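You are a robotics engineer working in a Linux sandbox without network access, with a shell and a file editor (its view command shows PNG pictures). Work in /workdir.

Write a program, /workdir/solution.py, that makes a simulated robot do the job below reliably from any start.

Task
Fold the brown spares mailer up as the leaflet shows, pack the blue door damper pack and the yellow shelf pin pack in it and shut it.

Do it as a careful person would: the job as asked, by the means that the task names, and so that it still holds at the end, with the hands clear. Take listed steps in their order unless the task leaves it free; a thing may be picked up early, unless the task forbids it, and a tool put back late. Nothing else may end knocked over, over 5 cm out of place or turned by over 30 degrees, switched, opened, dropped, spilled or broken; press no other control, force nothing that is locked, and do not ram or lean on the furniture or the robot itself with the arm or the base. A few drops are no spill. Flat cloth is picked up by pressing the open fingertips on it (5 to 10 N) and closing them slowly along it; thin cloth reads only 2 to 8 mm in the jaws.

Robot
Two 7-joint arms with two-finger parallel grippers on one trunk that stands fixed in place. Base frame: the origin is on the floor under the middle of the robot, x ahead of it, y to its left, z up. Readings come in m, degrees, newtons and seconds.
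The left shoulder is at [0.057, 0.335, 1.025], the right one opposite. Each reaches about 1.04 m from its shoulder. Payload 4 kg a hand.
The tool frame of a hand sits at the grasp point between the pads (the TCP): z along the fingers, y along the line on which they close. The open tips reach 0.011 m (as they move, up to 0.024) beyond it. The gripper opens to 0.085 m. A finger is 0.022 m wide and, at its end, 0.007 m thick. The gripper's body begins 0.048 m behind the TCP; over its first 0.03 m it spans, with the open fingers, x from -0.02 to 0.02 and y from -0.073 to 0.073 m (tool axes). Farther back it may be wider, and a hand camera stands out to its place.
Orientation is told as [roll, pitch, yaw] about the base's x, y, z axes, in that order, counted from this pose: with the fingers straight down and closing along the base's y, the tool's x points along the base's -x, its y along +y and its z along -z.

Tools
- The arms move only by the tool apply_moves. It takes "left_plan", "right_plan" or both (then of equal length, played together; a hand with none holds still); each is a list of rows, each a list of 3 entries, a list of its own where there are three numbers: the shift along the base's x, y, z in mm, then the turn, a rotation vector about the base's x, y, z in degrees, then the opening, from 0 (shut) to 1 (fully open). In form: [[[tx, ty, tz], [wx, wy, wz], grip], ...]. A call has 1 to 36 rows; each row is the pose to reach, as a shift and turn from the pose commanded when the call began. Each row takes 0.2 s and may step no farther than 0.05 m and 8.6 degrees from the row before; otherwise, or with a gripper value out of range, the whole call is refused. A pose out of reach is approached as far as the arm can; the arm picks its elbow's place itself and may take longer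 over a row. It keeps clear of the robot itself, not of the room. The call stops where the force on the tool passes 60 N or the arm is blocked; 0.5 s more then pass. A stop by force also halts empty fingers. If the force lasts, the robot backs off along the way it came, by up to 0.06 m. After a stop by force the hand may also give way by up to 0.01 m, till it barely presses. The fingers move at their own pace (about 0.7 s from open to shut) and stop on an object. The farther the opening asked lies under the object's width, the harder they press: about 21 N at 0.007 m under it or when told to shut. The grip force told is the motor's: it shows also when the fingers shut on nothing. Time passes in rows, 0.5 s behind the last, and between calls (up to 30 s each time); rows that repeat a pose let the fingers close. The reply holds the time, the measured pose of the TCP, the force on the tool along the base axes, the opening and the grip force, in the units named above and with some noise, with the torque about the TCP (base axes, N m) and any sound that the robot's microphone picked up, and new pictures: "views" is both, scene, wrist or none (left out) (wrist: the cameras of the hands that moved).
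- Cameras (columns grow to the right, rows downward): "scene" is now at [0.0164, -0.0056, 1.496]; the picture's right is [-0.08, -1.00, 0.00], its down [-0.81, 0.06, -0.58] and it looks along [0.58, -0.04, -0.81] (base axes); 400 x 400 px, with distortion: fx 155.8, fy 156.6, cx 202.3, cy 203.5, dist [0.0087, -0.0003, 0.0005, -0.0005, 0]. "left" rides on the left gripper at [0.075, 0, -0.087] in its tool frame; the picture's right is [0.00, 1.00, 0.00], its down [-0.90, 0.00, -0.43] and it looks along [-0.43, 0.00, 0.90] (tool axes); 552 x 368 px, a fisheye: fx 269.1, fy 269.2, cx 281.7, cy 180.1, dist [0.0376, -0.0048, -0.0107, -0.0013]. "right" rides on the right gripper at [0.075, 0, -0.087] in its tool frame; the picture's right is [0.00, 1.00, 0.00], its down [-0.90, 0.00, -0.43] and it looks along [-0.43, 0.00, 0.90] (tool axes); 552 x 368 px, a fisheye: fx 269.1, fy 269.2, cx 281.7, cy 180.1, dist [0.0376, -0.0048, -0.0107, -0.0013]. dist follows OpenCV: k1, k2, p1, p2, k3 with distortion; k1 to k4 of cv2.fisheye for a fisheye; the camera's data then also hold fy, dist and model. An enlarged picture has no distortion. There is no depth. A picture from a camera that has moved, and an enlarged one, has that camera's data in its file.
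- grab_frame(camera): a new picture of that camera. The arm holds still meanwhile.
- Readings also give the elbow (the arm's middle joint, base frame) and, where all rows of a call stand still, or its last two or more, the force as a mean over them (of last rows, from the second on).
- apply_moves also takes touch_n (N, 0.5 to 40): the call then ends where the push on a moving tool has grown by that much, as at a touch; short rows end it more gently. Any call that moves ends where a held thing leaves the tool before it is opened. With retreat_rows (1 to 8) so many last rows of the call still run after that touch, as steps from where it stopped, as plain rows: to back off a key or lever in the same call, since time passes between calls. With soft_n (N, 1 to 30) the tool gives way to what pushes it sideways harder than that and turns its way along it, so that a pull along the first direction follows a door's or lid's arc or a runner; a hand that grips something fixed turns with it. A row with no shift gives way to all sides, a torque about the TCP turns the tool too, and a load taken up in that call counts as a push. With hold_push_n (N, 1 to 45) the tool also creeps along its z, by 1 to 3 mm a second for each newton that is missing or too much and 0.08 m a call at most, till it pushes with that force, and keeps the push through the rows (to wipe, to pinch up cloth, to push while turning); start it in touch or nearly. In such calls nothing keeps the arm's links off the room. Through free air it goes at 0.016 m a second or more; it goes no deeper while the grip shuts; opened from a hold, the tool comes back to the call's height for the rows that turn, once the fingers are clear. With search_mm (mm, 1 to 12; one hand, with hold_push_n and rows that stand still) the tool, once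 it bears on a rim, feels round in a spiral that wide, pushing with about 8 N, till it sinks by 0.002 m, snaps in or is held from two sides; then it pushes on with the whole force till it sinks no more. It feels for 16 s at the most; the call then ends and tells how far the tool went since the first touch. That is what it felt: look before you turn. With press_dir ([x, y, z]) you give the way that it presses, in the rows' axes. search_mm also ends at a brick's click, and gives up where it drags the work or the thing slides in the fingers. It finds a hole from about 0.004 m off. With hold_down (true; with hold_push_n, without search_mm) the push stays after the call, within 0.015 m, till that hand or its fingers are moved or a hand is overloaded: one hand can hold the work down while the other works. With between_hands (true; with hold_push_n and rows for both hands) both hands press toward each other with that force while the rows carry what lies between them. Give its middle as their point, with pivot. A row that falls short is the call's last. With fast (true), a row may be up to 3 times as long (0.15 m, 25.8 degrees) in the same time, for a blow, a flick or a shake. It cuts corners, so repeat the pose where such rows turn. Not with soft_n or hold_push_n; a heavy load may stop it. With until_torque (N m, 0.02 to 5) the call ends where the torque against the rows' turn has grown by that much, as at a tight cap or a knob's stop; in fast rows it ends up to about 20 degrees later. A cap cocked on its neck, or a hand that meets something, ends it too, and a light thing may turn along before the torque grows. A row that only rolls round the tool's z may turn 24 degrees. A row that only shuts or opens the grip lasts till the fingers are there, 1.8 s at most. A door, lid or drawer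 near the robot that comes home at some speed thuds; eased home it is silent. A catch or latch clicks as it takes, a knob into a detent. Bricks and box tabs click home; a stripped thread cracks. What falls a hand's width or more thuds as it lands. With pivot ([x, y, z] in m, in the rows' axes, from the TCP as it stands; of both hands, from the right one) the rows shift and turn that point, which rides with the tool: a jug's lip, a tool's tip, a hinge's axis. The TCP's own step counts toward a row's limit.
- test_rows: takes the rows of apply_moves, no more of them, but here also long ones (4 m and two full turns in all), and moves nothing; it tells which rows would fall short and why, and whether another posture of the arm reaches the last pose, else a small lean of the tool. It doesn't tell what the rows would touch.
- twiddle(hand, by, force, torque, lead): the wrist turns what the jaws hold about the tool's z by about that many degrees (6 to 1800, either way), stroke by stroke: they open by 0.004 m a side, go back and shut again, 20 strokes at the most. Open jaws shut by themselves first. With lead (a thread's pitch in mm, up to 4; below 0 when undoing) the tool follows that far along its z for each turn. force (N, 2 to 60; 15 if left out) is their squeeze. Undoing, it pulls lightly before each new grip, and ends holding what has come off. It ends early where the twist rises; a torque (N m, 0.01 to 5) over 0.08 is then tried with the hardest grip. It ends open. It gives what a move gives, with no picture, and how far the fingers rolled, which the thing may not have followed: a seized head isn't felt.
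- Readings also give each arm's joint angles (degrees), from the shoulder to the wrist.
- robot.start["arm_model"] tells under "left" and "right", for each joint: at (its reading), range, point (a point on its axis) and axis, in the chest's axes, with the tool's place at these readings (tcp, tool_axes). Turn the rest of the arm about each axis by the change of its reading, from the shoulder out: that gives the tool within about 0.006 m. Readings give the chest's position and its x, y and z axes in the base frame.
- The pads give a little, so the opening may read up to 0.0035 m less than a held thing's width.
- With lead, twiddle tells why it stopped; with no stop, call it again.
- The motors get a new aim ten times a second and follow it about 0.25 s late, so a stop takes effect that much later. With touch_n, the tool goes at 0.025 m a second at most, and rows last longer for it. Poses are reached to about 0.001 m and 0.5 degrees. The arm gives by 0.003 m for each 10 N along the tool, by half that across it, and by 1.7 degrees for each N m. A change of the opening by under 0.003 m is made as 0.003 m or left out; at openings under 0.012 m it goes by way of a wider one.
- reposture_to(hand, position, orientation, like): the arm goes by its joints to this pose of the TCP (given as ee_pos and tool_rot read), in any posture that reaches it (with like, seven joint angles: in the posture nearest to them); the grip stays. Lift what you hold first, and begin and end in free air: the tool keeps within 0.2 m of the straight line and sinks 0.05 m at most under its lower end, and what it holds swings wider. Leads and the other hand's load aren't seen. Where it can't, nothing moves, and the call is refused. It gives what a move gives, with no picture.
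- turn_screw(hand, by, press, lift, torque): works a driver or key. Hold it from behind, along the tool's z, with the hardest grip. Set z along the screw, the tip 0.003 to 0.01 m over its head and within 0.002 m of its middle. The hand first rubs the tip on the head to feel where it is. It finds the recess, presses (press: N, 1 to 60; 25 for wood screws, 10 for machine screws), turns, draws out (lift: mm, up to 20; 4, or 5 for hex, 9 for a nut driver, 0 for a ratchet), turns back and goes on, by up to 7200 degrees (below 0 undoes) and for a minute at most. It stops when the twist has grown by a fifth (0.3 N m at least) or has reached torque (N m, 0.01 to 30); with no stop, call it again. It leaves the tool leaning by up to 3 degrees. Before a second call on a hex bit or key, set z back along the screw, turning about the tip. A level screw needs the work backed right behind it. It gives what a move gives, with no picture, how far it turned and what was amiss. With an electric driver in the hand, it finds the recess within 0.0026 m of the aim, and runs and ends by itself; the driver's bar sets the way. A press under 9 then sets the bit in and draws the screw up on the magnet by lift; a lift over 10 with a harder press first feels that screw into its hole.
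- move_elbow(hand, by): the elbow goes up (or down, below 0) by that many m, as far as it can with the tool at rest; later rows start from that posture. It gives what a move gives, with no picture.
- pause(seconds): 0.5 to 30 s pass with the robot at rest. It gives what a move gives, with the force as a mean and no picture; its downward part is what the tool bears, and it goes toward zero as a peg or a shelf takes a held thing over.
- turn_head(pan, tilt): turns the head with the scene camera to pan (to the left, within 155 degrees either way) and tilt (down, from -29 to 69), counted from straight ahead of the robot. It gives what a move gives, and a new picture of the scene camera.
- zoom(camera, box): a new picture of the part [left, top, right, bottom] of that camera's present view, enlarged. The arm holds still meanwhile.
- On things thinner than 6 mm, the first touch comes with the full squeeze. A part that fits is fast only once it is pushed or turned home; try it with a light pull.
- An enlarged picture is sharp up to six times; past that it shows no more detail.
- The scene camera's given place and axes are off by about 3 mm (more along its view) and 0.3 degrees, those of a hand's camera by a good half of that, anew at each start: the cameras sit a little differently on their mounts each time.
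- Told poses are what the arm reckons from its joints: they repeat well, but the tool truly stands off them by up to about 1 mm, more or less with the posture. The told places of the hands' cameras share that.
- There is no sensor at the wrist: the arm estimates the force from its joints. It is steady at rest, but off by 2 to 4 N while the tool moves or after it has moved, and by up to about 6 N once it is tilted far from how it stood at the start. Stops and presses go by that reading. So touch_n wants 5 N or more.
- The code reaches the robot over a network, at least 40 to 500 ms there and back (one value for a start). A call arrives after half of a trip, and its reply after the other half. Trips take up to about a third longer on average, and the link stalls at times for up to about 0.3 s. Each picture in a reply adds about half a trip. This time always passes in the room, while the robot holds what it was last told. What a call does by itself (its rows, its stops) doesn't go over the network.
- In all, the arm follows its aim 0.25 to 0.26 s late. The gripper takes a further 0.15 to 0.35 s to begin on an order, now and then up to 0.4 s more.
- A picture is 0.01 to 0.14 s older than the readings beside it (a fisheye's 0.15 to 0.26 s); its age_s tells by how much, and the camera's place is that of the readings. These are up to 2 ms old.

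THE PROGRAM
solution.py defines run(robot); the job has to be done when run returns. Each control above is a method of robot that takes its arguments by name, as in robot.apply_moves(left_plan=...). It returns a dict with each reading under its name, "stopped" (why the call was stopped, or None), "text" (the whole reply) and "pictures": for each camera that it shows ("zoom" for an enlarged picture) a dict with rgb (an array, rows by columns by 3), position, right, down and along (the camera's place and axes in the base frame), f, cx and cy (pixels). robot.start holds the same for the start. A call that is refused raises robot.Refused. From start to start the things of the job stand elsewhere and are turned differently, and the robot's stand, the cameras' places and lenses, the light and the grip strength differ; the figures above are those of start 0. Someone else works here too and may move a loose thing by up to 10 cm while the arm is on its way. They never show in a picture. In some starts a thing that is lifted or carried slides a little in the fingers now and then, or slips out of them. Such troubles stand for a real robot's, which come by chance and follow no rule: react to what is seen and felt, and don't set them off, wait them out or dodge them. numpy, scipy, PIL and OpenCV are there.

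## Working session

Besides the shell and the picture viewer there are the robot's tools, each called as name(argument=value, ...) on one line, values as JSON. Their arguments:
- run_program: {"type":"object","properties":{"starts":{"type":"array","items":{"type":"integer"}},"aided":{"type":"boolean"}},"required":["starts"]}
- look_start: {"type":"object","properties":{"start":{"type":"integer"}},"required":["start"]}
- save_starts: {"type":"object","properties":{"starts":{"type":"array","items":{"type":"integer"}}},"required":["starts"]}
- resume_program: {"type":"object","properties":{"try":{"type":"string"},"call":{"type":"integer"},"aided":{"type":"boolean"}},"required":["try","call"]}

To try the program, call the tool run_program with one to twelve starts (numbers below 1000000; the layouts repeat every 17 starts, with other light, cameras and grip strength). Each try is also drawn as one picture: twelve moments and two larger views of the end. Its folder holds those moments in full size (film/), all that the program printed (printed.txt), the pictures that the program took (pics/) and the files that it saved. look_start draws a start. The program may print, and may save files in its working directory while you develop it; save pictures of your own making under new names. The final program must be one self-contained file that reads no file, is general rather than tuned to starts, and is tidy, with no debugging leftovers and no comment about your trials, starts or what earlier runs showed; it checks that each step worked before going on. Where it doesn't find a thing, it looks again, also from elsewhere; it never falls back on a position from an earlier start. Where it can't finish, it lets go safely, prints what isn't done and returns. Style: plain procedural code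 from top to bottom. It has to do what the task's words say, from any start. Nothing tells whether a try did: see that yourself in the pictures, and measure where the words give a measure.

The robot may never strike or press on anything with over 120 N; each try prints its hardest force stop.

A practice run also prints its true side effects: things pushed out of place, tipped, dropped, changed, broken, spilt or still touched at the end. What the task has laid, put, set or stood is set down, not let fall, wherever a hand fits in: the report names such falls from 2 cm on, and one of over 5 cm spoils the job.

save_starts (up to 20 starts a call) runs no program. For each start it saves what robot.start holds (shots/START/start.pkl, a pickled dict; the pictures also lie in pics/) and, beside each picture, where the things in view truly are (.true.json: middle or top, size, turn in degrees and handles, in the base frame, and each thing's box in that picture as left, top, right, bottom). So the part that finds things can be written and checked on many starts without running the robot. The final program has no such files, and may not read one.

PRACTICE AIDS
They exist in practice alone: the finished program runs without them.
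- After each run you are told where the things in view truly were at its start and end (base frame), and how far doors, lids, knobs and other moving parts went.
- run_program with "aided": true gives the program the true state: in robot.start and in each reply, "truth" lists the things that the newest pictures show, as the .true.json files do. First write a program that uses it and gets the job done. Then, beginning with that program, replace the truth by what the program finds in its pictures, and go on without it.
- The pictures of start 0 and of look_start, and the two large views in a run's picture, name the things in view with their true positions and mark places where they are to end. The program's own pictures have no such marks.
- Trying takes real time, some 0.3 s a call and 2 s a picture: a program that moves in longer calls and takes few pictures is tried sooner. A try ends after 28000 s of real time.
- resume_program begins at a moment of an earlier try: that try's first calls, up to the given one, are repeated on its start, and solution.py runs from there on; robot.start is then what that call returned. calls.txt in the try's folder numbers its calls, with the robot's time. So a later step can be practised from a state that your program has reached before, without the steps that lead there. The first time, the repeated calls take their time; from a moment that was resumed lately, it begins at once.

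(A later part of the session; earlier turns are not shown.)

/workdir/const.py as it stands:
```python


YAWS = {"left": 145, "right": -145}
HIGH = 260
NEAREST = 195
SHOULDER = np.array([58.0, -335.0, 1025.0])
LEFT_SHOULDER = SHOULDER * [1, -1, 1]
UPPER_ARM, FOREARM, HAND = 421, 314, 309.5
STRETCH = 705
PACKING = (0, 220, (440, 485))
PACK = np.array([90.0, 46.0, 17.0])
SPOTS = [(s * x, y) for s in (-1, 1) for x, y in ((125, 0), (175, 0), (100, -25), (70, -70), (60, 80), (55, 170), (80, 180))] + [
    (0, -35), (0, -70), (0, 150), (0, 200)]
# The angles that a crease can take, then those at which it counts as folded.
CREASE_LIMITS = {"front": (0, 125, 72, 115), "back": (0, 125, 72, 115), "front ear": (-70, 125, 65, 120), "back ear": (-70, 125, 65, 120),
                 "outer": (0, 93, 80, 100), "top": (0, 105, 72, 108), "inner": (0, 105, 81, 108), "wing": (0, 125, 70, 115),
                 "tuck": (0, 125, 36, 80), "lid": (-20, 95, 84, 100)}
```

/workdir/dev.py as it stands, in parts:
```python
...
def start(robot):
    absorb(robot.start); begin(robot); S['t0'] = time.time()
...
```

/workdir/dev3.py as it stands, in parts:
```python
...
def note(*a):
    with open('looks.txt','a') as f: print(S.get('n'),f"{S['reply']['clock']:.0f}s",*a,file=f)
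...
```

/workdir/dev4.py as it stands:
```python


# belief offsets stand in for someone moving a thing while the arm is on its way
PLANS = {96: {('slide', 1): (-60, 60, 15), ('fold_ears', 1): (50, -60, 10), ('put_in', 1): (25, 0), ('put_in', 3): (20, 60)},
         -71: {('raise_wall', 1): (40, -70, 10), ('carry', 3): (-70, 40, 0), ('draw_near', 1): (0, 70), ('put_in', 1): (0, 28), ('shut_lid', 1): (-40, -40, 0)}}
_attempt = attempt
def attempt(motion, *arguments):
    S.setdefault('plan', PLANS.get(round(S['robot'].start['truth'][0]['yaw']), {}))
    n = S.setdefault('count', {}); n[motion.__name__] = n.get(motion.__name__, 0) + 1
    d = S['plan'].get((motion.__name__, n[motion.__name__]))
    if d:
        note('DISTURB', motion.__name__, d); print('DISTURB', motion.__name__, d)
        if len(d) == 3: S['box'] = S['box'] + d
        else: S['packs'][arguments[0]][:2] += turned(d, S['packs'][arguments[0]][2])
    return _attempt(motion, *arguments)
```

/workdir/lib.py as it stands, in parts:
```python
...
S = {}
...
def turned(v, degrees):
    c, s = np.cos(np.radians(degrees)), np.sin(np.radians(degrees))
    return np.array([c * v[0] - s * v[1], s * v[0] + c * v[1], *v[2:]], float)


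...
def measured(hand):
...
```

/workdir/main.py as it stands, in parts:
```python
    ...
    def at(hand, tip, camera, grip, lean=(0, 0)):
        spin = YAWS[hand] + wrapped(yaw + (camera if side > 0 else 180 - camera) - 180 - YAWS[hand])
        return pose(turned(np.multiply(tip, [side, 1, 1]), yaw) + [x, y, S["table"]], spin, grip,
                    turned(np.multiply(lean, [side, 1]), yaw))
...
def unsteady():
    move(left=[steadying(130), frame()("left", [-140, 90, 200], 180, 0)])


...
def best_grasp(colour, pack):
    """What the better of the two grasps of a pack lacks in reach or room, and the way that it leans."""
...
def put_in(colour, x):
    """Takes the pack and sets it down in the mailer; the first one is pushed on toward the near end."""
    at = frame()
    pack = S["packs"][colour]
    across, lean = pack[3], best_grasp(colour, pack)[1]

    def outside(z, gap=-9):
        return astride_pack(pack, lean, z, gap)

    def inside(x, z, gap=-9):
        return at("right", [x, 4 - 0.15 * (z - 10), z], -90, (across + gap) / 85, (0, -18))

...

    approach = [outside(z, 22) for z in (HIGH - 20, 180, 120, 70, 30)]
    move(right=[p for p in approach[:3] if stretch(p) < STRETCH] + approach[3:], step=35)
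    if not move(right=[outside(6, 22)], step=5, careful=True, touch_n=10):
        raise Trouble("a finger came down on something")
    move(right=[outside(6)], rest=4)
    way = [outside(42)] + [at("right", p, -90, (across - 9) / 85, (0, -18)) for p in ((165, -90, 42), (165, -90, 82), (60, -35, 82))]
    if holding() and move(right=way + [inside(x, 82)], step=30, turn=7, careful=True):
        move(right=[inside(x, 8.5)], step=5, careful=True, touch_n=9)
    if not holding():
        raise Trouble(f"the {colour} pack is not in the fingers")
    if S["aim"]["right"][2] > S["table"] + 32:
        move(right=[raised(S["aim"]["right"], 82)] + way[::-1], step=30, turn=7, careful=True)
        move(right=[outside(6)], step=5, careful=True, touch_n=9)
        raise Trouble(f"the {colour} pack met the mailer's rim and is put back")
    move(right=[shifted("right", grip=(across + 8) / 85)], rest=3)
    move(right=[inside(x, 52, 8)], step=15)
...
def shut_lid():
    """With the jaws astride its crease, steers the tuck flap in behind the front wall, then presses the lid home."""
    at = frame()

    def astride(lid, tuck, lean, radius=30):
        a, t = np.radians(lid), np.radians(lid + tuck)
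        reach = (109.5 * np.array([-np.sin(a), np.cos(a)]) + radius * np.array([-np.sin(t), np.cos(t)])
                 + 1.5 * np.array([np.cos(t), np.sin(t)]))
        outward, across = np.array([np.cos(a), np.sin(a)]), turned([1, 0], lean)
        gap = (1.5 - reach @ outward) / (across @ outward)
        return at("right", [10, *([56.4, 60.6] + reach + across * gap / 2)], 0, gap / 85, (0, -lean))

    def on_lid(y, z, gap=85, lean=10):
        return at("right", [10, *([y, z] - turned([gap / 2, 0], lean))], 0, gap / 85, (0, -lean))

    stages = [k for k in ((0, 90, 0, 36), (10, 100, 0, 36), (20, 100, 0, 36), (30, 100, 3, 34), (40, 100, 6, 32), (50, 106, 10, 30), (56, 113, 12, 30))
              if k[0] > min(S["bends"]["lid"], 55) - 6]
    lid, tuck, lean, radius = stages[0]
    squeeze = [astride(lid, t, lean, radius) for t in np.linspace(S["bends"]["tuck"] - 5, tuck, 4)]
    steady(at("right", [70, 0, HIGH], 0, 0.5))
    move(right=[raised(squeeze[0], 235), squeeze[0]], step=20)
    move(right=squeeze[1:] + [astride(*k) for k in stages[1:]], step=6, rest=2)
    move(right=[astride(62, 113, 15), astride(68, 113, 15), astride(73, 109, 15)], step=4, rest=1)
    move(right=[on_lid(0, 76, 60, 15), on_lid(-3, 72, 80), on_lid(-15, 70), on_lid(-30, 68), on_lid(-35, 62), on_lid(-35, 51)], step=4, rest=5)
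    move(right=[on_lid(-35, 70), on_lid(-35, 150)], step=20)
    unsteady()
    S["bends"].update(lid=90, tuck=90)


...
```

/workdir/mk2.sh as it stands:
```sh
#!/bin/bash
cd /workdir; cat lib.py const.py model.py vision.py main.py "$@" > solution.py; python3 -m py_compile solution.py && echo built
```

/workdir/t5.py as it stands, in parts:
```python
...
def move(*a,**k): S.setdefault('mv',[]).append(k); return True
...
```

```bash
cd /workdir && grep -h "press_home" runs/040_start38/log.txt runs/040_start49/log.txt | cut -c1-200 | head -60; grep -n "put_in" runs/040_start38/log.txt | cut -c1-200
```

```text
130 383 roll_side/press_home r[92 -25 11] F[0 0 1] w14 RIW=100 RWT=79 
131 385 roll_side/press_home r[92 30 24] F[1 -3 -2] w14 RIW=99 RWT=80 heard: click, click
132 387 roll_side/press_home r[92 30 24] F[1 -2 -1] w10 RWT=81 
133 389 roll_side/press_home r[92 30 23] F[6 -9 31] w10 M=([502,-42,731],-90,0) 
134 392 roll_side/press_home r[90 29 15] F[3 -9 21] w15 RIW=86 RWT=94 
135 394 roll_side/press_home r[90 28 15] F[ 4 -10 25] w15  
136 395 roll_side/press_home r[89 28 15] F[ 5 -11 31] w15  
137 397 roll_side/press_home r[89 28 15] F[ 6 -13 39] w15  
138 398 roll_side/press_home r[89 28 15] F[ 5 -12 42] w15  
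139 401 roll_side/press_home r[92 29 18] F[-2 -3 0] w15 RWT=93 M=([502,-42,732],-90,0) 
140 402 roll_side/press_home r[92 30 17] F[-2 -3 1] w30  
141 405 roll_side/press_home r[92 -41 130] F[0 -1 0] w30  
169 472 roll_side/press_home r[-93 -25 11] F[1 1 0] w14 LIW=100 LWT=80 
170 474 roll_side/press_home r[-93 30 24] F[1 0 1] w14 LIW=99 heard: click, click
171 476 roll_side/press_home r[-93 30 24] F[0 1 0] w10 FW=91 LIW=100 LWT=81 
172 478 roll_side/press_home r[-92 30 24] F[-4 8 36] w10 LIW=99 M=([504,-45,731],90,0) 
173 481 roll_side/press_home r[-91 27 14] F[4 1 17] w15 LIW=87 LWT=93 
174 483 roll_side/press_home r[-91 26 14] F[2 3 23] w15  
175 484 roll_side/press_home r[-91 25 13] F[1 4 28] w15 LWT=94 
176 486 roll_side/press_home r[-91 25 13] F[2 6 32] w15 LIW=86 
177 487 roll_side/press_home r[-91 24 12] F[1 9 38] w15  
178 489 roll_side/press_home r[-91 24 12] F[1 9 42] w15  
179 491 roll_side/press_home r[-92 30 19] F[4 2 1] w15 M=([504,-45,732],90,0) 
180 492 roll_side/press_home r[-93 30 17] F[3 1 1] w30  
181 495 roll_side/press_home r[-93 -40 131] F[0 2 -1] w30  
157 434 roll_side/press_home r[93 -25 12] F[1 0 -1] w14 FW=89 RIW=100 RWT=79 
158 436 roll_side/press_home r[92 30 24] F[1 -2 3] w14 RIW=99 RWT=80 
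159 438 roll_side/press_home r[93 31 24] F[3 -1 2] w10 FW=90 RWT=81 M=([502,-54,732],-90,0) heard: click, click
160 440 roll_side/press_home r[93 31 23] F[7 -5 32] w10 M=([502,-54,731],-90,0) 
161 443 roll_side/press_home r[91 30 15] F[2 -2 20] w15 FW=89 RIW=86 RLW=1 RWT=94 
162 444 roll_side/press_home r[90 29 15] F[2 -4 26] w15  
163 446 roll_side/press_home r[90 29 15] F[4 -4 32] w15  
164 448 roll_side/press_home r[90 29 15] F[4 -5 38] w15  
165 449 roll_side/press_home r[90 29 14] F[4 -5 42] w15  
166 451 roll_side/press_home r[93 30 18] F[1 1 0] w15 RWT=93 M=([502,-54,732],-90,0) 
167 452 roll_side/press_home r[93 31 17] F[0 1 0] w30  
168 455 roll_side/press_home r[93 -40 130] F[-1 2 2] w30  
195 519 roll_side/press_home r[-93 -25 11] F[0 0 0] w14 LIW=99 LWT=80 
196 522 roll_side/press_home r[-93 29 24] F[0 -2 1] w14  
197 524 roll_side/press_home r[-93 29 23] F[0 0 1] w10 LIW=100 LWT=81 M=([503,-54,732],90,0) heard: click, click
198 526 roll_side/press_home r[-92 30 23] F[-5 7 36] w10 M=([503,-54,731],90,0) 
199 529 roll_side/press_home r[-91 26 14] F[0 2 19] w15 LIW=86 LWT=93 
200 530 roll_side/press_home r[-90 26 14] F[0 4 24] w15 M=([504,-54,731],90,0) 
201 532 roll_side/press_home r[-90 25 13] F[-1 5 30] w15 BW=89 LWT=94 
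202 533 roll_side/press_home r[-90 24 13] F[-1 7 34] w15  
203 535 roll_side/press_home r[-90 24 12] F[-3 9 40] w15  
204 537 roll_side/press_home r[-93 29 17] F[1 -2 1] w15 M=([504,-54,732],90,0) 
205 538 roll_side/press_home r[-93 30 16] F[-1 -3 1] w30 M=([504,-54,731],90,0) 
206 541 roll_side/press_home r[-93 -40 130] F[0 -1 0] w30 M=([504,-54,732],90,0) 
233:233 654 pack_up/put_in r[359 -149 126] F[-2 1 0] w68  
234:234 656 pack_up/put_in r[363 -147 30] F[-2 1 -1] w68  
235:235 658 pack_up/put_in r[363 -147 5] F[-2 2 2] w68  
236:236 660 pack_up/put_in r[361 -147 11] F[-3 2 2] w45 b=([808,-115,739],9,0) 
237:237 666 pack_up/put_in r[247 -113 42] F[-1 2 -2] w45 b=([691,-83,774],-157,30) 
238:238 672 pack_up/put_in r[-18 -7 82] F[0 2 0] w45 LFE=90 b=([425,19,814],91,0) 
239:239 676 pack_up/put_in r[-18 5 10] F[-3 2 2] w45 b=([424,31,742],91,0) 
240:240 678 pack_up/put_in r[-18 5 8] F[-2 2 1] w54 b=([425,31,741],91,0) 
241:241 680 pack_up/put_in r[-18 -2 52] F[-2 2 0] w54  
242:242 681 pack_up/put_in r[28 -4 56] F[-3 2 1] w0  
243:243 684 pack_up/put_in r[-6 4 12] F[-2 2 -1] w0 M=([433,26,731],0,0) b=([392,31,741],87,0) 
244:244 687 pack_up/put_in r[ 0 -60 255] F[-2 1 0] w47  
257:257 730 pack_up/put_in r[253 65 185] F[0 2 0] w68  
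258:258 732 pack_up/put_in r[260 68 30] F[-3 1 1] w68  
259:259 734 pack_up/put_in r[259 69 6] F[-1 0 -1] w68  
260:260 736 pack_up/put_in r[259 69 11] F[0 1 -2] w45 y=([692,97,739],38,0) 
261:261 742 pack_up/put_in r[209 -15 42] F[-1 2 0] w45 y=([643,12,774],-128,34) 
262:262 749 pack_up/put_in r[19 -7 83] F[-1 1 0] w45 y=([453,19,815],90,0) 
263:263 752 pack_up/put_in r[19 4 9] F[-2 2 1] w45 y=([453,30,742],90,0) 
264:264 754 pack_up/put_in r[19 5 9] F[-1 2 1] w54 b=([390,31,741],87,0) y=([453,30,741],90,0) 
265:265 756 pack_up/put_in r[19 -2 53] F[-2 2 -1] w54  
266:266 758 pack_up/put_in r[-1 -60 261] F[-2 -1 0] w46  
```

```bash
cd /workdir && cp main.py main_040.py && for d in runs/038_* runs/039_* runs/040_*; do echo -n "$d "; grep " shut_lid r" $d/log.txt | tail -2 | head -1 | cut -c1-90; done; cat runs/040_start53/calls.txt | sed -n '260,266p' | cut -c1-150; cat e22.py | head -40
```

```text
runs/038_start24 282 884 shut_lid r[10 -72 41] F[-1 0 10] w86 lid=92 TF=88 M=([455,118,731],0,0) b=([410,12
runs/038_start28 276 742 shut_lid r[11 -75 41] F[-1 3 10] w86 FW=89 lid=92 RLW=89 TF=88 M=([434,24,731],1,0
runs/038_start31 277 799 shut_lid r[11 -75 41] F[1 1 11] w86 FW=89 LFE=91 lid=91 RLW=89 TF=88 M=([480,-28,7
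runs/038_start51 282 802 shut_lid r[10 -74 41] F[-2 1 12] w86 FW=89 LFE=91 lid=91 RLW=89 TF=88 M=([464,-85,
runs/039_start37 271 768 shut_lid r[10 -74 42] F[1 -1 12] w86 FW=89 lid=91 RLW=89 TF=88 M=([481,-86,731],0,
runs/039_start39 289 780 shut_lid r[10 -73 42] F[-3 2 10] w86 FW=89 LFE=91 lid=91 RLW=89 TF=88 M=([474,-28,
runs/039_start40 285 809 shut_lid r[10 -74 41] F[-1 1 12] w86 FW=89 LFE=91 lid=91 RLW=89 TF=88 M=([472,-28,
runs/039_start43 289 817 shut_lid r[11 -74 41] F[-1 0 8] w86 FW=89 lid=91 RLW=89 TF=88 M=([478,79,731],0,0)
runs/039_start44 267 804 shut_lid r[10 -73 42] F[-1 1 12] w86 FW=89 lid=91 RLW=89 TF=88 b=([441,25,741],-94
runs/039_start46 268 834 shut_lid r[10 -74 41] F[-3 1 8] w86 FW=89 lid=91 TF=88 
runs/039_start47 274 725 shut_lid r[10 -75 42] F[-1 1 13] w86 FW=89 LFE=91 lid=91 RLW=89 TF=88 M=([484,-32,
runs/039_start49 291 849 shut_lid r[11 -74 41] F[-2 1 12] w86 FW=89 lid=91 RLW=89 TF=88 M=([467,17,731],0,0
runs/040_start38 274 788 shut_lid r[10 -74 41] F[-3 1 11] w86 FW=89 lid=91 RLW=89 TF=88 M=([434,25,731],0,0
runs/040_start49 340 949 shut_lid r[ 9 -74 41] F[-2 -1 9] w86 FW=89 lid=91 RLW=89 TF=88 M=([468,16,731],-1,
runs/040_start52 358 989 shut_lid r[10 -74 42] F[-3 2 10] w86 FW=89 lid=91 RLW=89 TF=88 M=([482,20,731],0,0
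runs/040_start53 304 818 shut_lid r[10 -69 52] F[-4 4 30] w86 lid=83 RLW=89 TF=96 M=([465,-36,731],0,0) b=(
260 684.5 s apply_moves
261 688.1 s apply_moves
262 688.3 s zoom
263 695.4 s apply_moves
264 695.5 s zoom
265 700.7 s apply_moves
266 702.7 s apply_moves


def run(robot):
    begin(robot); absorb(robot.start)
    paths = {}
    for hand, y, yaw in (("left", 350, 180), ("right", -350, -60)):
        top = shifted(hand, (0, 0, max(1170 - S["aim"][hand][2], 0)))
        paths[hand] = [top, pose([440, y, 1170], yaw, 0)]
    move(**paths, careful=True)
    S['table'] = 730
    def truth(c):
        absorb(robot.turn_head(pan=0, tilt=45))
        t = [x for n, x in T.items() if n.startswith(c)][0]
        return np.array([t['centre'][0] * 1000, t['centre'][1] * 1000, t['yaw'], t['centre'][2] * 1000, t['tilt']])
    for c, lean, grip, by, depth in (('yellow', 35, 0.1, (0, -70), 8), ('yellow', 35, 0.1, (-50, -50), 14), ('blue', 20, 0.1, (-70, 0), 8), ('blue', 0, 0.1, (0, 60), 8), ('blue', 0, 0.1, (-40, -40), 3)):
        p = truth(c); away = heading(p[:2] - SHOULDER[:2])
        def at(xy, z):
            return pose([*xy, 747 + z + 11 * np.sin(np.radians(lean))], away - 180, grip, turned([-lean, 0], away))
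        spot = p[:2] + turned([11 * np.cos(np.radians(lean)), 0], away) * (lean > 0)
        move(right=[drawn_back(at(spot, 10), 200), drawn_back(at(spot, 10), 60), at(spot, 8)], careful=True)
        move(right=[at(spot, -depth)], step=4, rest=2, careful=True); f0 = force('right')
        move(right=[at(spot + by, -depth)], step=12, careful=True); f1 = force('right')
        move(right=[at(spot + by, 12), drawn_back(at(spot + by, 12), 150)], careful=True)
        q = truth(c); print(c, lean, by, 'F', f0, f1, 'from', p, 'moved', q - p)
```

```bash
cd /workdir && python3 - <<'E'
s=open('main.py').read()
def rep(a,b):
    global s
    assert s.count(a)==1,a
    s=s.replace(a,b)
rep('''    """Takes the pack and sets it down in the mailer; the first one is pushed on toward the near end."""''',
    '''    """Takes the pack and sets it down against the back wall, clear of the tuck flap's way; the first one is pushed on toward the end."""''')
rep('''        return at("right", [x, 4 - 0.15 * (z - 10), z], -90, (across + gap) / 85, (0, -18))''',
    '''        return at("right", [x, np.interp(z, (22, 24, 82), (12, 2, -7)), z], -90, (across + gap) / 85, (0, -18))''')
rep('''        move(right=[inside(x, 8.5)], step=5, careful=True, touch_n=9)''',
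    '''        move(right=[inside(x, z) for z in (24, 22, 8.5)], step=5, careful=True, touch_n=9)''')
rep('''then presses the lid home."""''','''then presses on the lid and tells whether it went home."""''')
rep('''    move(right=[on_lid(-35, 70), on_lid(-35, 150)], step=20)
    unsteady()
    S["bends"].update(lid=90, tuck=90)
''','''    home = measured("right")[2] < S["table"] + 47
    move(right=[on_lid(-35, 70), on_lid(-35, 150)], step=20)
    unsteady()
    S["bends"].update(lid=90, tuck=90)
    return bool(home)
''')
open('main.py','w').write(s)
E
./mk2.sh dev2.py dev3.py dev4.py; cat runs/040_start53/printed.txt | head; python3 -c "
for s in (53,52,70,69,100,101,102,103): print(s, s%17)"
```

```text
built
DISTURB slide (-60, 60, 15)
DISTURB fold_ears (50, -60, 10)
Backing off: the left hand missed the front wall
DISTURB put_in (25, 0)
The mailer is folded, packed and shut.
53 2
52 1
70 2
69 1
100 15
101 16
102 0
103 1
```

```bash
cd /workdir && for d in runs/039_* runs/040_* runs/038_*; do echo -n "$d "; grep -m1 -o "M=([^)]*)" $d/log.txt; done
cat > dev5.py <<'E'


# the pack is taken off its middle (plus: it then lies toward the back wall)
OFFSETS = {96: (-28, 22), -71: (25, -20)}
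_put_in = put_in
def put_in(colour, x):
    yaw = round(S['robot'].start['truth'][0]['yaw'])
    plan = S.setdefault('plan', dict(zip(('blue', 'yellow'), OFFSETS.get(yaw, (35, -35) if yaw % 2 else (-14, 14)))))
    d = plan.pop(colour, 0)
    print('OFF', colour, d); note('OFF', colour, d)
    S['packs'][colour][:2] += turned([d, 0], best_grasp(colour, S['packs'][colour])[1])
    return _put_in(colour, x)
E
./mk2.sh dev2.py dev3.py dev5.py
```

```text
runs/039_start37 M=([582,-48,731],-16,0)
runs/039_start39 M=([511,-56,731],135,0)
runs/039_start40 M=([524,-53,731],-95,0)
runs/039_start43 M=([606,16,731],73,0)
runs/039_start44 M=([556,-113,731],-2,0)
runs/039_start46 M=([568,17,731],-14,0)
runs/039_start47 M=([578,9,731],10,0)
runs/039_start49 M=([563,50,731],30,0)
runs/040_start38 M=([504,-46,731],13,0)
runs/040_start49 M=([563,50,731],30,0)
runs/040_start52 M=([530,33,731],-71,0)
runs/040_start53 M=([623,29,731],96,0)
runs/038_start24 M=([524,92,731],55,0)
runs/038_start28 M=([506,-71,731],-27,0)
runs/038_start31 M=([563,-78,731],41,0)
runs/038_start51 M=([600,-110,731],71,0)
built
```

run_program(starts=[53,52,43,44], aided=true)

```text
start 53: the program ran to its end; ended at 986 s after 358 calls; force stops 0; side effects: none; picture: runs/041_start53/film.png
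truly, at the start (base frame, m): brown spares mailer middle [0.623, 0.029, 0.731], turned 96.0 degrees; blue door damper pack middle [0.779, -0.162, 0.738], turned 175.0 degrees; brown spares mailer inside top [0.619, 0.028, 0.733], turned 96.0 degrees; yellow shelf pin pack middle [0.853, 0.042, 0.738], turned -100.0 degrees; mailer leaflet middle [0.611, 0.286, 0.987], turned -1.0 degrees; brown spares mailer left inner wall middle [0.642, -0.158, 0.731], turned to 0.0 degrees (shut 90.0, open 0.0); brown spares mailer left wall top middle [0.638, -0.126, 0.731], turned to 0.0 degrees (shut 90.0, open 0.0); brown spares mailer right back ear middle [0.527, 0.135, 0.731], turned to 0.0 degrees (shut 90.0, open 0.0); brown spares mailer left back ear middle [0.55, -0.094, 0.731], turned to 0.0 degrees (shut 90.0, open 0.0); brown spares mailer right lid wing middle [0.442, 0.115, 0.731], turned to 0.0 degrees (shut 90.0, open 0.0); brown spares mailer right outer wall middle [0.61, 0.151, 0.731], turned to -0.0 degrees (shut 90.0, open 0.0); brown spares mailer right wall top middle [0.607, 0.184, 0.731], turned to 0.0 degrees (shut 90.0, open 0.0); brown spares mailer left outer wall middle [0.635, -0.093, 0.731], turned to -0.0 degrees (shut 90.0, open 0.0); brown spares mailer right inner wall middle [0.604, 0.216, 0.731], turned to 0.0 degrees (shut 90.0, open 0.0); brown spares mailer left lid wing middle [0.463, -0.092, 0.731], turned to 0.0 degrees (shut 90.0, open 0.0); brown spares mailer back wall middle [0.537, 0.02, 0.731], turned to -0.0 degrees (shut 90.0, open 0.0)
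truly, at the end (base frame, m): brown spares mailer middle [0.476, -0.03, 0.731], turned 1.0 degrees; blue door damper pack middle [0.434, -0.022, 0.741], turned -93.0 degrees; brown spares mailer inside top [0.476, -0.026, 0.733], turned 1.0 degrees; yellow shelf pin pack middle [0.492, -0.022, 0.741], turned -90.0 degrees; brown spares mailer lid middle [0.476, -0.029, 0.788], turned to 91.4 degrees (shut 90.0, open 0.0); brown spares mailer left wall top middle [0.385, -0.031, 0.79], turned to 93.9 degrees (shut 90.0, open 0.0); brown spares mailer right wall top middle [0.566, -0.029, 0.79], turned to 94.1 degrees (shut 90.0, open 0.0); brown spares mailer front wall middle [0.476, -0.087, 0.761], turned to 89.3 degrees (shut 90.0, open 0.0); brown spares mailer tuck flap middle [0.476, -0.084, 0.76], turned to 88.2 degrees (shut 90.0, open 0.0); brown spares mailer left lid wing middle [0.394, -0.03, 0.767], turned to 89.7 degrees (shut 90.0, open 0.0); brown spares mailer right lid wing middle [0.558, -0.029, 0.767], turned to 89.0 degrees (shut 90.0, open 0.0); brown spares mailer back wall middle [0.475, 0.026, 0.761], turned to 91.0 degrees (shut 90.0, open 0.0); brown spares mailer left inner wall middle [0.389, -0.031, 0.761], turned to 85.4 degrees (shut 90.0, open 0.0); brown spares mailer right inner wall middle [0.562, -0.029, 0.761], turned to 85.2 degrees (shut 90.0, open 0.0); brown spares mailer left front ear middle [0.386, -0.063, 0.76], turned to 89.5 degrees (shut 90.0, open 0.0); brown spares mailer left outer wall middle [0.382, -0.031, 0.761], turned to 89.5 degrees (shut 90.0, open 0.0)
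truly, parts that move: brown spares mailer left inner wall turns from 90 (shut) to 0 (open) degrees: 0 at the start, 0 to 108.7 on the way, 85.4 at the end; brown spares mailer left wall top turns from 90 (shut) to 0 (open) degrees: 0 at the start, -0.4 to 99.5 on the way, 93.9 at the end; brown spares mailer right back ear turns from 90 (shut) to 0 (open) degrees: 0 at the start, -77.3 to 158.7 on the way, 89.5 at the end; brown spares mailer left back ear turns from 90 (shut) to 0 (open) degrees: 0 at the start, -77.3 to 169.7 on the way, 89.5 at the end; brown spares mailer right lid wing turns from 90 (shut) to 0 (open) degrees: 0 at the start, -0.1 to 166.5 on the way, 89 at the end; brown spares mailer right outer wall turns from 90 (shut) to 0 (open) degrees: -0 at the start, -0 to 90.4 on the way, 89.6 at the end; brown spares mailer right wall top turns from 90 (shut) to 0 (open) degrees: 0 at the start, -0.4 to 99.5 on the way, 94.1 at the end; brown spares mailer left outer wall turns from 90 (shut) to 0 (open) degrees: -0 at the start, -0 to 90.4 on the way, 89.5 at the end
OFF blue -28
Backing off: the blue pack met the mailer's rim and is put back
OFF blue 0
OFF yellow 22
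Stopped: the card does not stay folded. Not done: shutting the lid

start 52: the program ran to its end; ended at 937 s after 334 calls; force stops 0; side effects: none; picture: runs/041_start52/film.png
truly, at the start (base frame, m): brown spares mailer middle [0.53, 0.033, 0.731], turned -71.0 degrees; blue door damper pack middle [0.833, -0.117, 0.738], turned 18.0 degrees; brown spares mailer inside top [0.534, 0.035, 0.733], turned -71.0 degrees; yellow shelf pin pack middle [0.846, 0.063, 0.738], turned 117.0 degrees; mailer leaflet middle [0.55, 0.333, 0.987], turned 0.0 degrees; brown spares mailer right front ear middle [0.488, -0.103, 0.731], turned to -0.0 degrees (shut 90.0, open 0.0); brown spares mailer left inner wall middle [0.469, 0.211, 0.731], turned to 0.0 degrees (shut 90.0, open 0.0); brown spares mailer right inner wall middle [0.592, -0.144, 0.731], turned to 0.0 degrees (shut 90.0, open 0.0); brown spares mailer left wall top middle [0.479, 0.181, 0.731], turned to 0.0 degrees (shut 90.0, open 0.0); brown spares mailer left front ear middle [0.413, 0.114, 0.731], turned to -0.0 degrees (shut 90.0, open 0.0); brown spares mailer left outer wall middle [0.49, 0.15, 0.731], turned to -0.0 degrees (shut 90.0, open 0.0); brown spares mailer right wall top middle [0.582, -0.114, 0.731], turned to 0.0 degrees (shut 90.0, open 0.0); brown spares mailer right outer wall middle [0.571, -0.083, 0.731], turned to -0.0 degrees (shut 90.0, open 0.0); brown spares mailer left back ear middle [0.573, 0.17, 0.731], turned to 0.0 degrees (shut 90.0, open 0.0); brown spares mailer front wall middle [0.449, 0.005, 0.731], turned to 0.0 degrees (shut 90.0, open 0.0); brown spares mailer right back ear middle [0.648, -0.047, 0.731], turned to 0.0 degrees (shut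 90.0, open 0.0)
truly, at the end (base frame, m): brown spares mailer middle [0.496, 0.017, 0.731], turned -2.0 degrees; brown spares mailer inside top [0.496, 0.021, 0.733], turned -2.0 degrees; yellow shelf pin pack middle [0.516, 0.025, 0.741], turned -92.0 degrees; mailer leaflet middle [0.55, 0.333, 0.987], turned 0.0 degrees; brown spares mailer lid middle [0.496, 0.018, 0.788], turned to 91.4 degrees (shut 90.0, open 0.0); brown spares mailer left wall top middle [0.406, 0.021, 0.79], turned to 93.9 degrees (shut 90.0, open 0.0); brown spares mailer right wall top middle [0.586, 0.013, 0.79], turned to 93.3 degrees (shut 90.0, open 0.0); brown spares mailer front wall middle [0.494, -0.04, 0.761], turned to 89.3 degrees (shut 90.0, open 0.0); brown spares mailer tuck flap middle [0.494, -0.037, 0.76], turned to 88.1 degrees (shut 90.0, open 0.0); brown spares mailer left lid wing middle [0.414, 0.021, 0.767], turned to 90.1 degrees (shut 90.0, open 0.0); brown spares mailer right lid wing middle [0.579, 0.014, 0.767], turned to 89.0 degrees (shut 90.0, open 0.0); brown spares mailer back wall middle [0.498, 0.073, 0.761], turned to 91.0 degrees (shut 90.0, open 0.0); brown spares mailer left inner wall middle [0.41, 0.021, 0.761], turned to 85.4 degrees (shut 90.0, open 0.0); brown spares mailer left front ear middle [0.405, -0.011, 0.76], turned to 89.5 degrees (shut 90.0, open 0.0); brown spares mailer left outer wall middle [0.403, 0.021, 0.761], turned to 89.5 degrees (shut 90.0, open 0.0); brown spares mailer right inner wall middle [0.583, 0.014, 0.761], turned to 86.0 degrees (shut 90.0, open 0.0)
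truly, parts that move: brown spares mailer right front ear turns from 90 (shut) to 0 (open) degrees: -0 at the start, -78.8 to 168.3 on the way, 89.5 at the end; brown spares mailer left inner wall turns from 90 (shut) to 0 (open) degrees: 0 at the start, -0.2 to 109.2 on the way, 85.4 at the end; brown spares mailer right inner wall turns from 90 (shut) to 0 (open) degrees: 0 at the start, 0 to 109 on the way, 86 at the end; brown spares mailer left wall top turns from 90 (shut) to 0 (open) degrees: 0 at the start, -0.5 to 98.5 on the way, 93.9 at the end; brown spares mailer left front ear turns from 90 (shut) to 0 (open) degrees: -0 at the start, -78.8 to 162.7 on the way, 89.5 at the end; brown spares mailer left outer wall turns from 90 (shut) to 0 (open) degrees: -0 at the start, -0 to 90.5 on the way, 89.5 at the end; brown spares mailer right wall top turns from 90 (shut) to 0 (open) degrees: 0 at the start, -0.4 to 99.5 on the way, 93.3 at the end; brown spares mailer right outer wall turns from 90 (shut) to 0 (open) degrees: -0 at the start, -0 to 90.4 on the way, 89.5 at the end
OFF blue 25
OFF yellow -20
Backing off: the yellow pack met the mailer's rim and is put back
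OFF yellow 0
Stopped: the card does not stay folded. Not done: shutting the lid

start 43: the program ran to its end; ended at 1067 s after 359 calls; force stops 0; side effects: none; picture: runs/041_start43/film.png
truly, at the start (base frame, m): brown spares mailer middle [0.606, 0.016, 0.731], turned 73.0 degrees; blue door damper pack middle [0.826, -0.081, 0.738], turned 34.0 degrees; brown spares mailer inside top [0.603, 0.017, 0.733], turned 73.0 degrees; yellow shelf pin pack middle [0.908, 0.029, 0.738], turned -155.0 degrees; mailer leaflet middle [0.65, 0.383, 0.987], turned 0.0 degrees; brown spares mailer left inner wall middle [0.551, -0.164, 0.731], turned to -0.0 degrees (shut 90.0, open 0.0); brown spares mailer right back ear middle [0.559, 0.151, 0.731], turned to 0.0 degrees (shut 90.0, open 0.0); brown spares mailer right inner wall middle [0.662, 0.196, 0.731], turned to 0.0 degrees (shut 90.0, open 0.0); brown spares mailer left wall top middle [0.561, -0.133, 0.731], turned to -0.0 degrees (shut 90.0, open 0.0); brown spares mailer right lid wing middle [0.473, 0.165, 0.731], turned to 0.0 degrees (shut 90.0, open 0.0); brown spares mailer right wall top middle [0.652, 0.165, 0.731], turned to 0.0 degrees (shut 90.0, open 0.0); brown spares mailer left outer wall middle [0.57, -0.101, 0.731], turned to -0.0 degrees (shut 90.0, open 0.0); brown spares mailer left back ear middle [0.492, -0.069, 0.731], turned to 0.0 degrees (shut 90.0, open 0.0); brown spares mailer right outer wall middle [0.643, 0.134, 0.731], turned to -0.0 degrees (shut 90.0, open 0.0); brown spares mailer left front ear middle [0.654, -0.118, 0.731], turned to -0.0 degrees (shut 90.0, open 0.0); brown spares mailer left lid wing middle [0.412, -0.033, 0.731], turned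 to 0.0 degrees (shut 90.0, open 0.0)
truly, at the end (base frame, m): brown spares mailer middle [0.478, 0.073, 0.731], turned -5.0 degrees; blue door damper pack middle [0.436, 0.085, 0.741], turned 80.0 degrees; brown spares mailer inside top [0.479, 0.077, 0.733], turned -5.0 degrees; brown spares mailer lid middle [0.478, 0.074, 0.797], turned to 82.2 degrees (shut 90.0, open 0.0); brown spares mailer tuck flap middle [0.473, 0.02, 0.777], turned to 96.6 degrees (shut 90.0, open 0.0); brown spares mailer left wall top middle [0.389, 0.082, 0.79], turned to 93.8 degrees (shut 90.0, open 0.0); brown spares mailer right wall top middle [0.568, 0.065, 0.79], turned to 93.3 degrees (shut 90.0, open 0.0); brown spares mailer left lid wing middle [0.397, 0.078, 0.775], turned to 91.2 degrees (shut 90.0, open 0.0); brown spares mailer right lid wing middle [0.56, 0.063, 0.775], turned to 88.7 degrees (shut 90.0, open 0.0); brown spares mailer front wall middle [0.473, 0.017, 0.761], turned to 89.7 degrees (shut 90.0, open 0.0); mailer leaflet middle [0.65, 0.383, 0.987], turned 0.0 degrees; brown spares mailer back wall middle [0.484, 0.129, 0.761], turned to 91.3 degrees (shut 90.0, open 0.0); brown spares mailer left inner wall middle [0.392, 0.081, 0.761], turned to 85.4 degrees (shut 90.0, open 0.0); brown spares mailer right inner wall middle [0.564, 0.065, 0.761], turned to 86.0 degrees (shut 90.0, open 0.0); brown spares mailer left outer wall middle [0.385, 0.082, 0.761], turned to 89.6 degrees (shut 90.0, open 0.0); brown spares mailer left front ear middle [0.386, 0.05, 0.76], turned to 89.5 degrees (shut 90.0, open 0.0)
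truly, parts that move: brown spares mailer left inner wall turns from 90 (shut) to 0 (open) degrees: -0 at the start, -0 to 108.6 on the way, 85.4 at the end; brown spares mailer right back ear turns from 90 (shut) to 0 (open) degrees: 0 at the start, -78.8 to 155.7 on the way, 89.5 at the end; brown spares mailer right inner wall turns from 90 (shut) to 0 (open) degrees: 0 at the start, 0 to 108.7 on the way, 86 at the end; brown spares mailer left wall top turns from 90 (shut) to 0 (open) degrees: -0 at the start, -0.3 to 99.4 on the way, 93.8 at the end; brown spares mailer right lid wing turns from 90 (shut) to 0 (open) degrees: 0 at the start, 0 to 166.5 on the way, 88.7 at the end; brown spares mailer right wall top turns from 90 (shut) to 0 (open) degrees: 0 at the start, -0.4 to 99.2 on the way, 93.3 at the end; brown spares mailer left outer wall turns from 90 (shut) to 0 (open) degrees: -0 at the start, -0 to 90.5 on the way, 89.6 at the end; brown spares mailer left back ear turns from 90 (shut) to 0 (open) degrees: 0 at the start, -78.8 to 170.3 on the way, 89.5 at the end
OFF blue 35
Backing off: the blue pack met the mailer's rim and is put back
OFF blue 0
OFF yellow -35
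Stopped: the card does not stay folded. Not done: shutting the lid

start 44: the program ran to its end; ended at 912 s after 301 calls; force stops 0; side effects: none; picture: runs/041_start44/film.png
truly, at the start (base frame, m): brown spares mailer middle [0.556, -0.113, 0.731], turned -2.0 degrees; blue door damper pack middle [0.831, -0.01, 0.738], turned -137.0 degrees; brown spares mailer inside top [0.556, -0.109, 0.733], turned -2.0 degrees; yellow shelf pin pack middle [0.851, 0.165, 0.738], turned -55.0 degrees; mailer leaflet middle [0.55, 0.334, 0.987], turned 0.0 degrees; brown spares mailer tuck flap middle [0.566, 0.138, 0.731], turned to -0.0 degrees (shut 90.0, open 0.0); brown spares mailer left lid wing middle [0.459, 0.063, 0.731], turned to 0.0 degrees (shut 90.0, open 0.0); brown spares mailer lid middle [0.563, 0.058, 0.731], turned to -0.0 degrees (shut 90.0, open 0.0); brown spares mailer front wall middle [0.552, -0.198, 0.731], turned to -0.0 degrees (shut 90.0, open 0.0); brown spares mailer left front ear middle [0.438, -0.193, 0.731], turned to -0.0 degrees (shut 90.0, open 0.0); brown spares mailer right lid wing middle [0.666, 0.054, 0.731], turned to 0.0 degrees (shut 90.0, open 0.0); brown spares mailer right front ear middle [0.667, -0.202, 0.731], turned to -0.0 degrees (shut 90.0, open 0.0); brown spares mailer back wall middle [0.559, -0.027, 0.731], turned to -0.0 degrees (shut 90.0, open 0.0); brown spares mailer left back ear middle [0.444, -0.024, 0.731], turned to 0.0 degrees (shut 90.0, open 0.0); brown spares mailer left outer wall middle [0.433, -0.108, 0.731], turned to -0.0 degrees (shut 90.0, open 0.0); brown spares mailer left wall top middle [0.4, -0.107, 0.731], turned to 0.0 degrees (shut 90.0, open 0.0)
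truly, at the end (base frame, m): brown spares mailer middle [0.497, 0.007, 0.731], turned -5.0 degrees; blue door damper pack middle [0.449, 0.004, 0.741], turned -91.0 degrees; brown spares mailer inside top [0.497, 0.011, 0.733], turned -5.0 degrees; yellow shelf pin pack middle [0.517, 0.013, 0.741], turned 82.0 degrees; mailer leaflet middle [0.55, 0.334, 0.987], turned 0.0 degrees; brown spares mailer lid middle [0.497, 0.007, 0.797], turned to 82.2 degrees (shut 90.0, open 0.0); brown spares mailer tuck flap middle [0.492, -0.047, 0.777], turned to 96.6 degrees (shut 90.0, open 0.0); brown spares mailer left wall top middle [0.407, 0.015, 0.79], turned to 93.5 degrees (shut 90.0, open 0.0); brown spares mailer right wall top middle [0.586, -0.002, 0.79], turned to 93.2 degrees (shut 90.0, open 0.0); brown spares mailer left lid wing middle [0.415, 0.012, 0.775], turned to 90.7 degrees (shut 90.0, open 0.0); brown spares mailer right lid wing middle [0.578, -0.004, 0.775], turned to 88.7 degrees (shut 90.0, open 0.0); brown spares mailer front wall middle [0.491, -0.05, 0.761], turned to 89.7 degrees (shut 90.0, open 0.0); brown spares mailer back wall middle [0.502, 0.062, 0.761], turned to 91.2 degrees (shut 90.0, open 0.0); brown spares mailer left inner wall middle [0.411, 0.015, 0.761], turned to 85.8 degrees (shut 90.0, open 0.0); brown spares mailer left outer wall middle [0.403, 0.015, 0.761], turned to 89.5 degrees (shut 90.0, open 0.0); brown spares mailer left front ear middle [0.404, -0.016, 0.76], turned to 89.5 degrees (shut 90.0, open 0.0)
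truly, parts that move: brown spares mailer tuck flap turns from 90 (shut) to 0 (open) degrees: -0 at the start, -3.5 to 107.1 on the way, 96.6 at the end; brown spares mailer left lid wing turns from 90 (shut) to 0 (open) degrees: 0 at the start, 0 to 172 on the way, 90.7 at the end; brown spares mailer lid turns from 90 (shut) to 0 (open) degrees: -0 at the start, -16.6 to 84.1 on the way, 82.2 at the end; brown spares mailer front wall turns from 90 (shut) to 0 (open) degrees: -0 at the start, -0 to 165.7 on the way, 89.7 at the end; brown spares mailer left front ear turns from 90 (shut) to 0 (open) degrees: -0 at the start, -78.8 to 163.9 on the way, 89.5 at the end; brown spares mailer right lid wing turns from 90 (shut) to 0 (open) degrees: 0 at the start, 0 to 167.2 on the way, 88.7 at the end; brown spares mailer right front ear turns from 90 (shut) to 0 (open) degrees: -0 at the start, -78.8 to 166.9 on the way, 89.5 at the end; brown spares mailer back wall turns from 90 (shut) to 0 (open) degrees: -0 at the start, -0 to 162.7 on the way, 91.2 at the end
OFF blue -14
OFF yellow 14
Stopped: the card does not stay folded. Not done: shutting the lid
```

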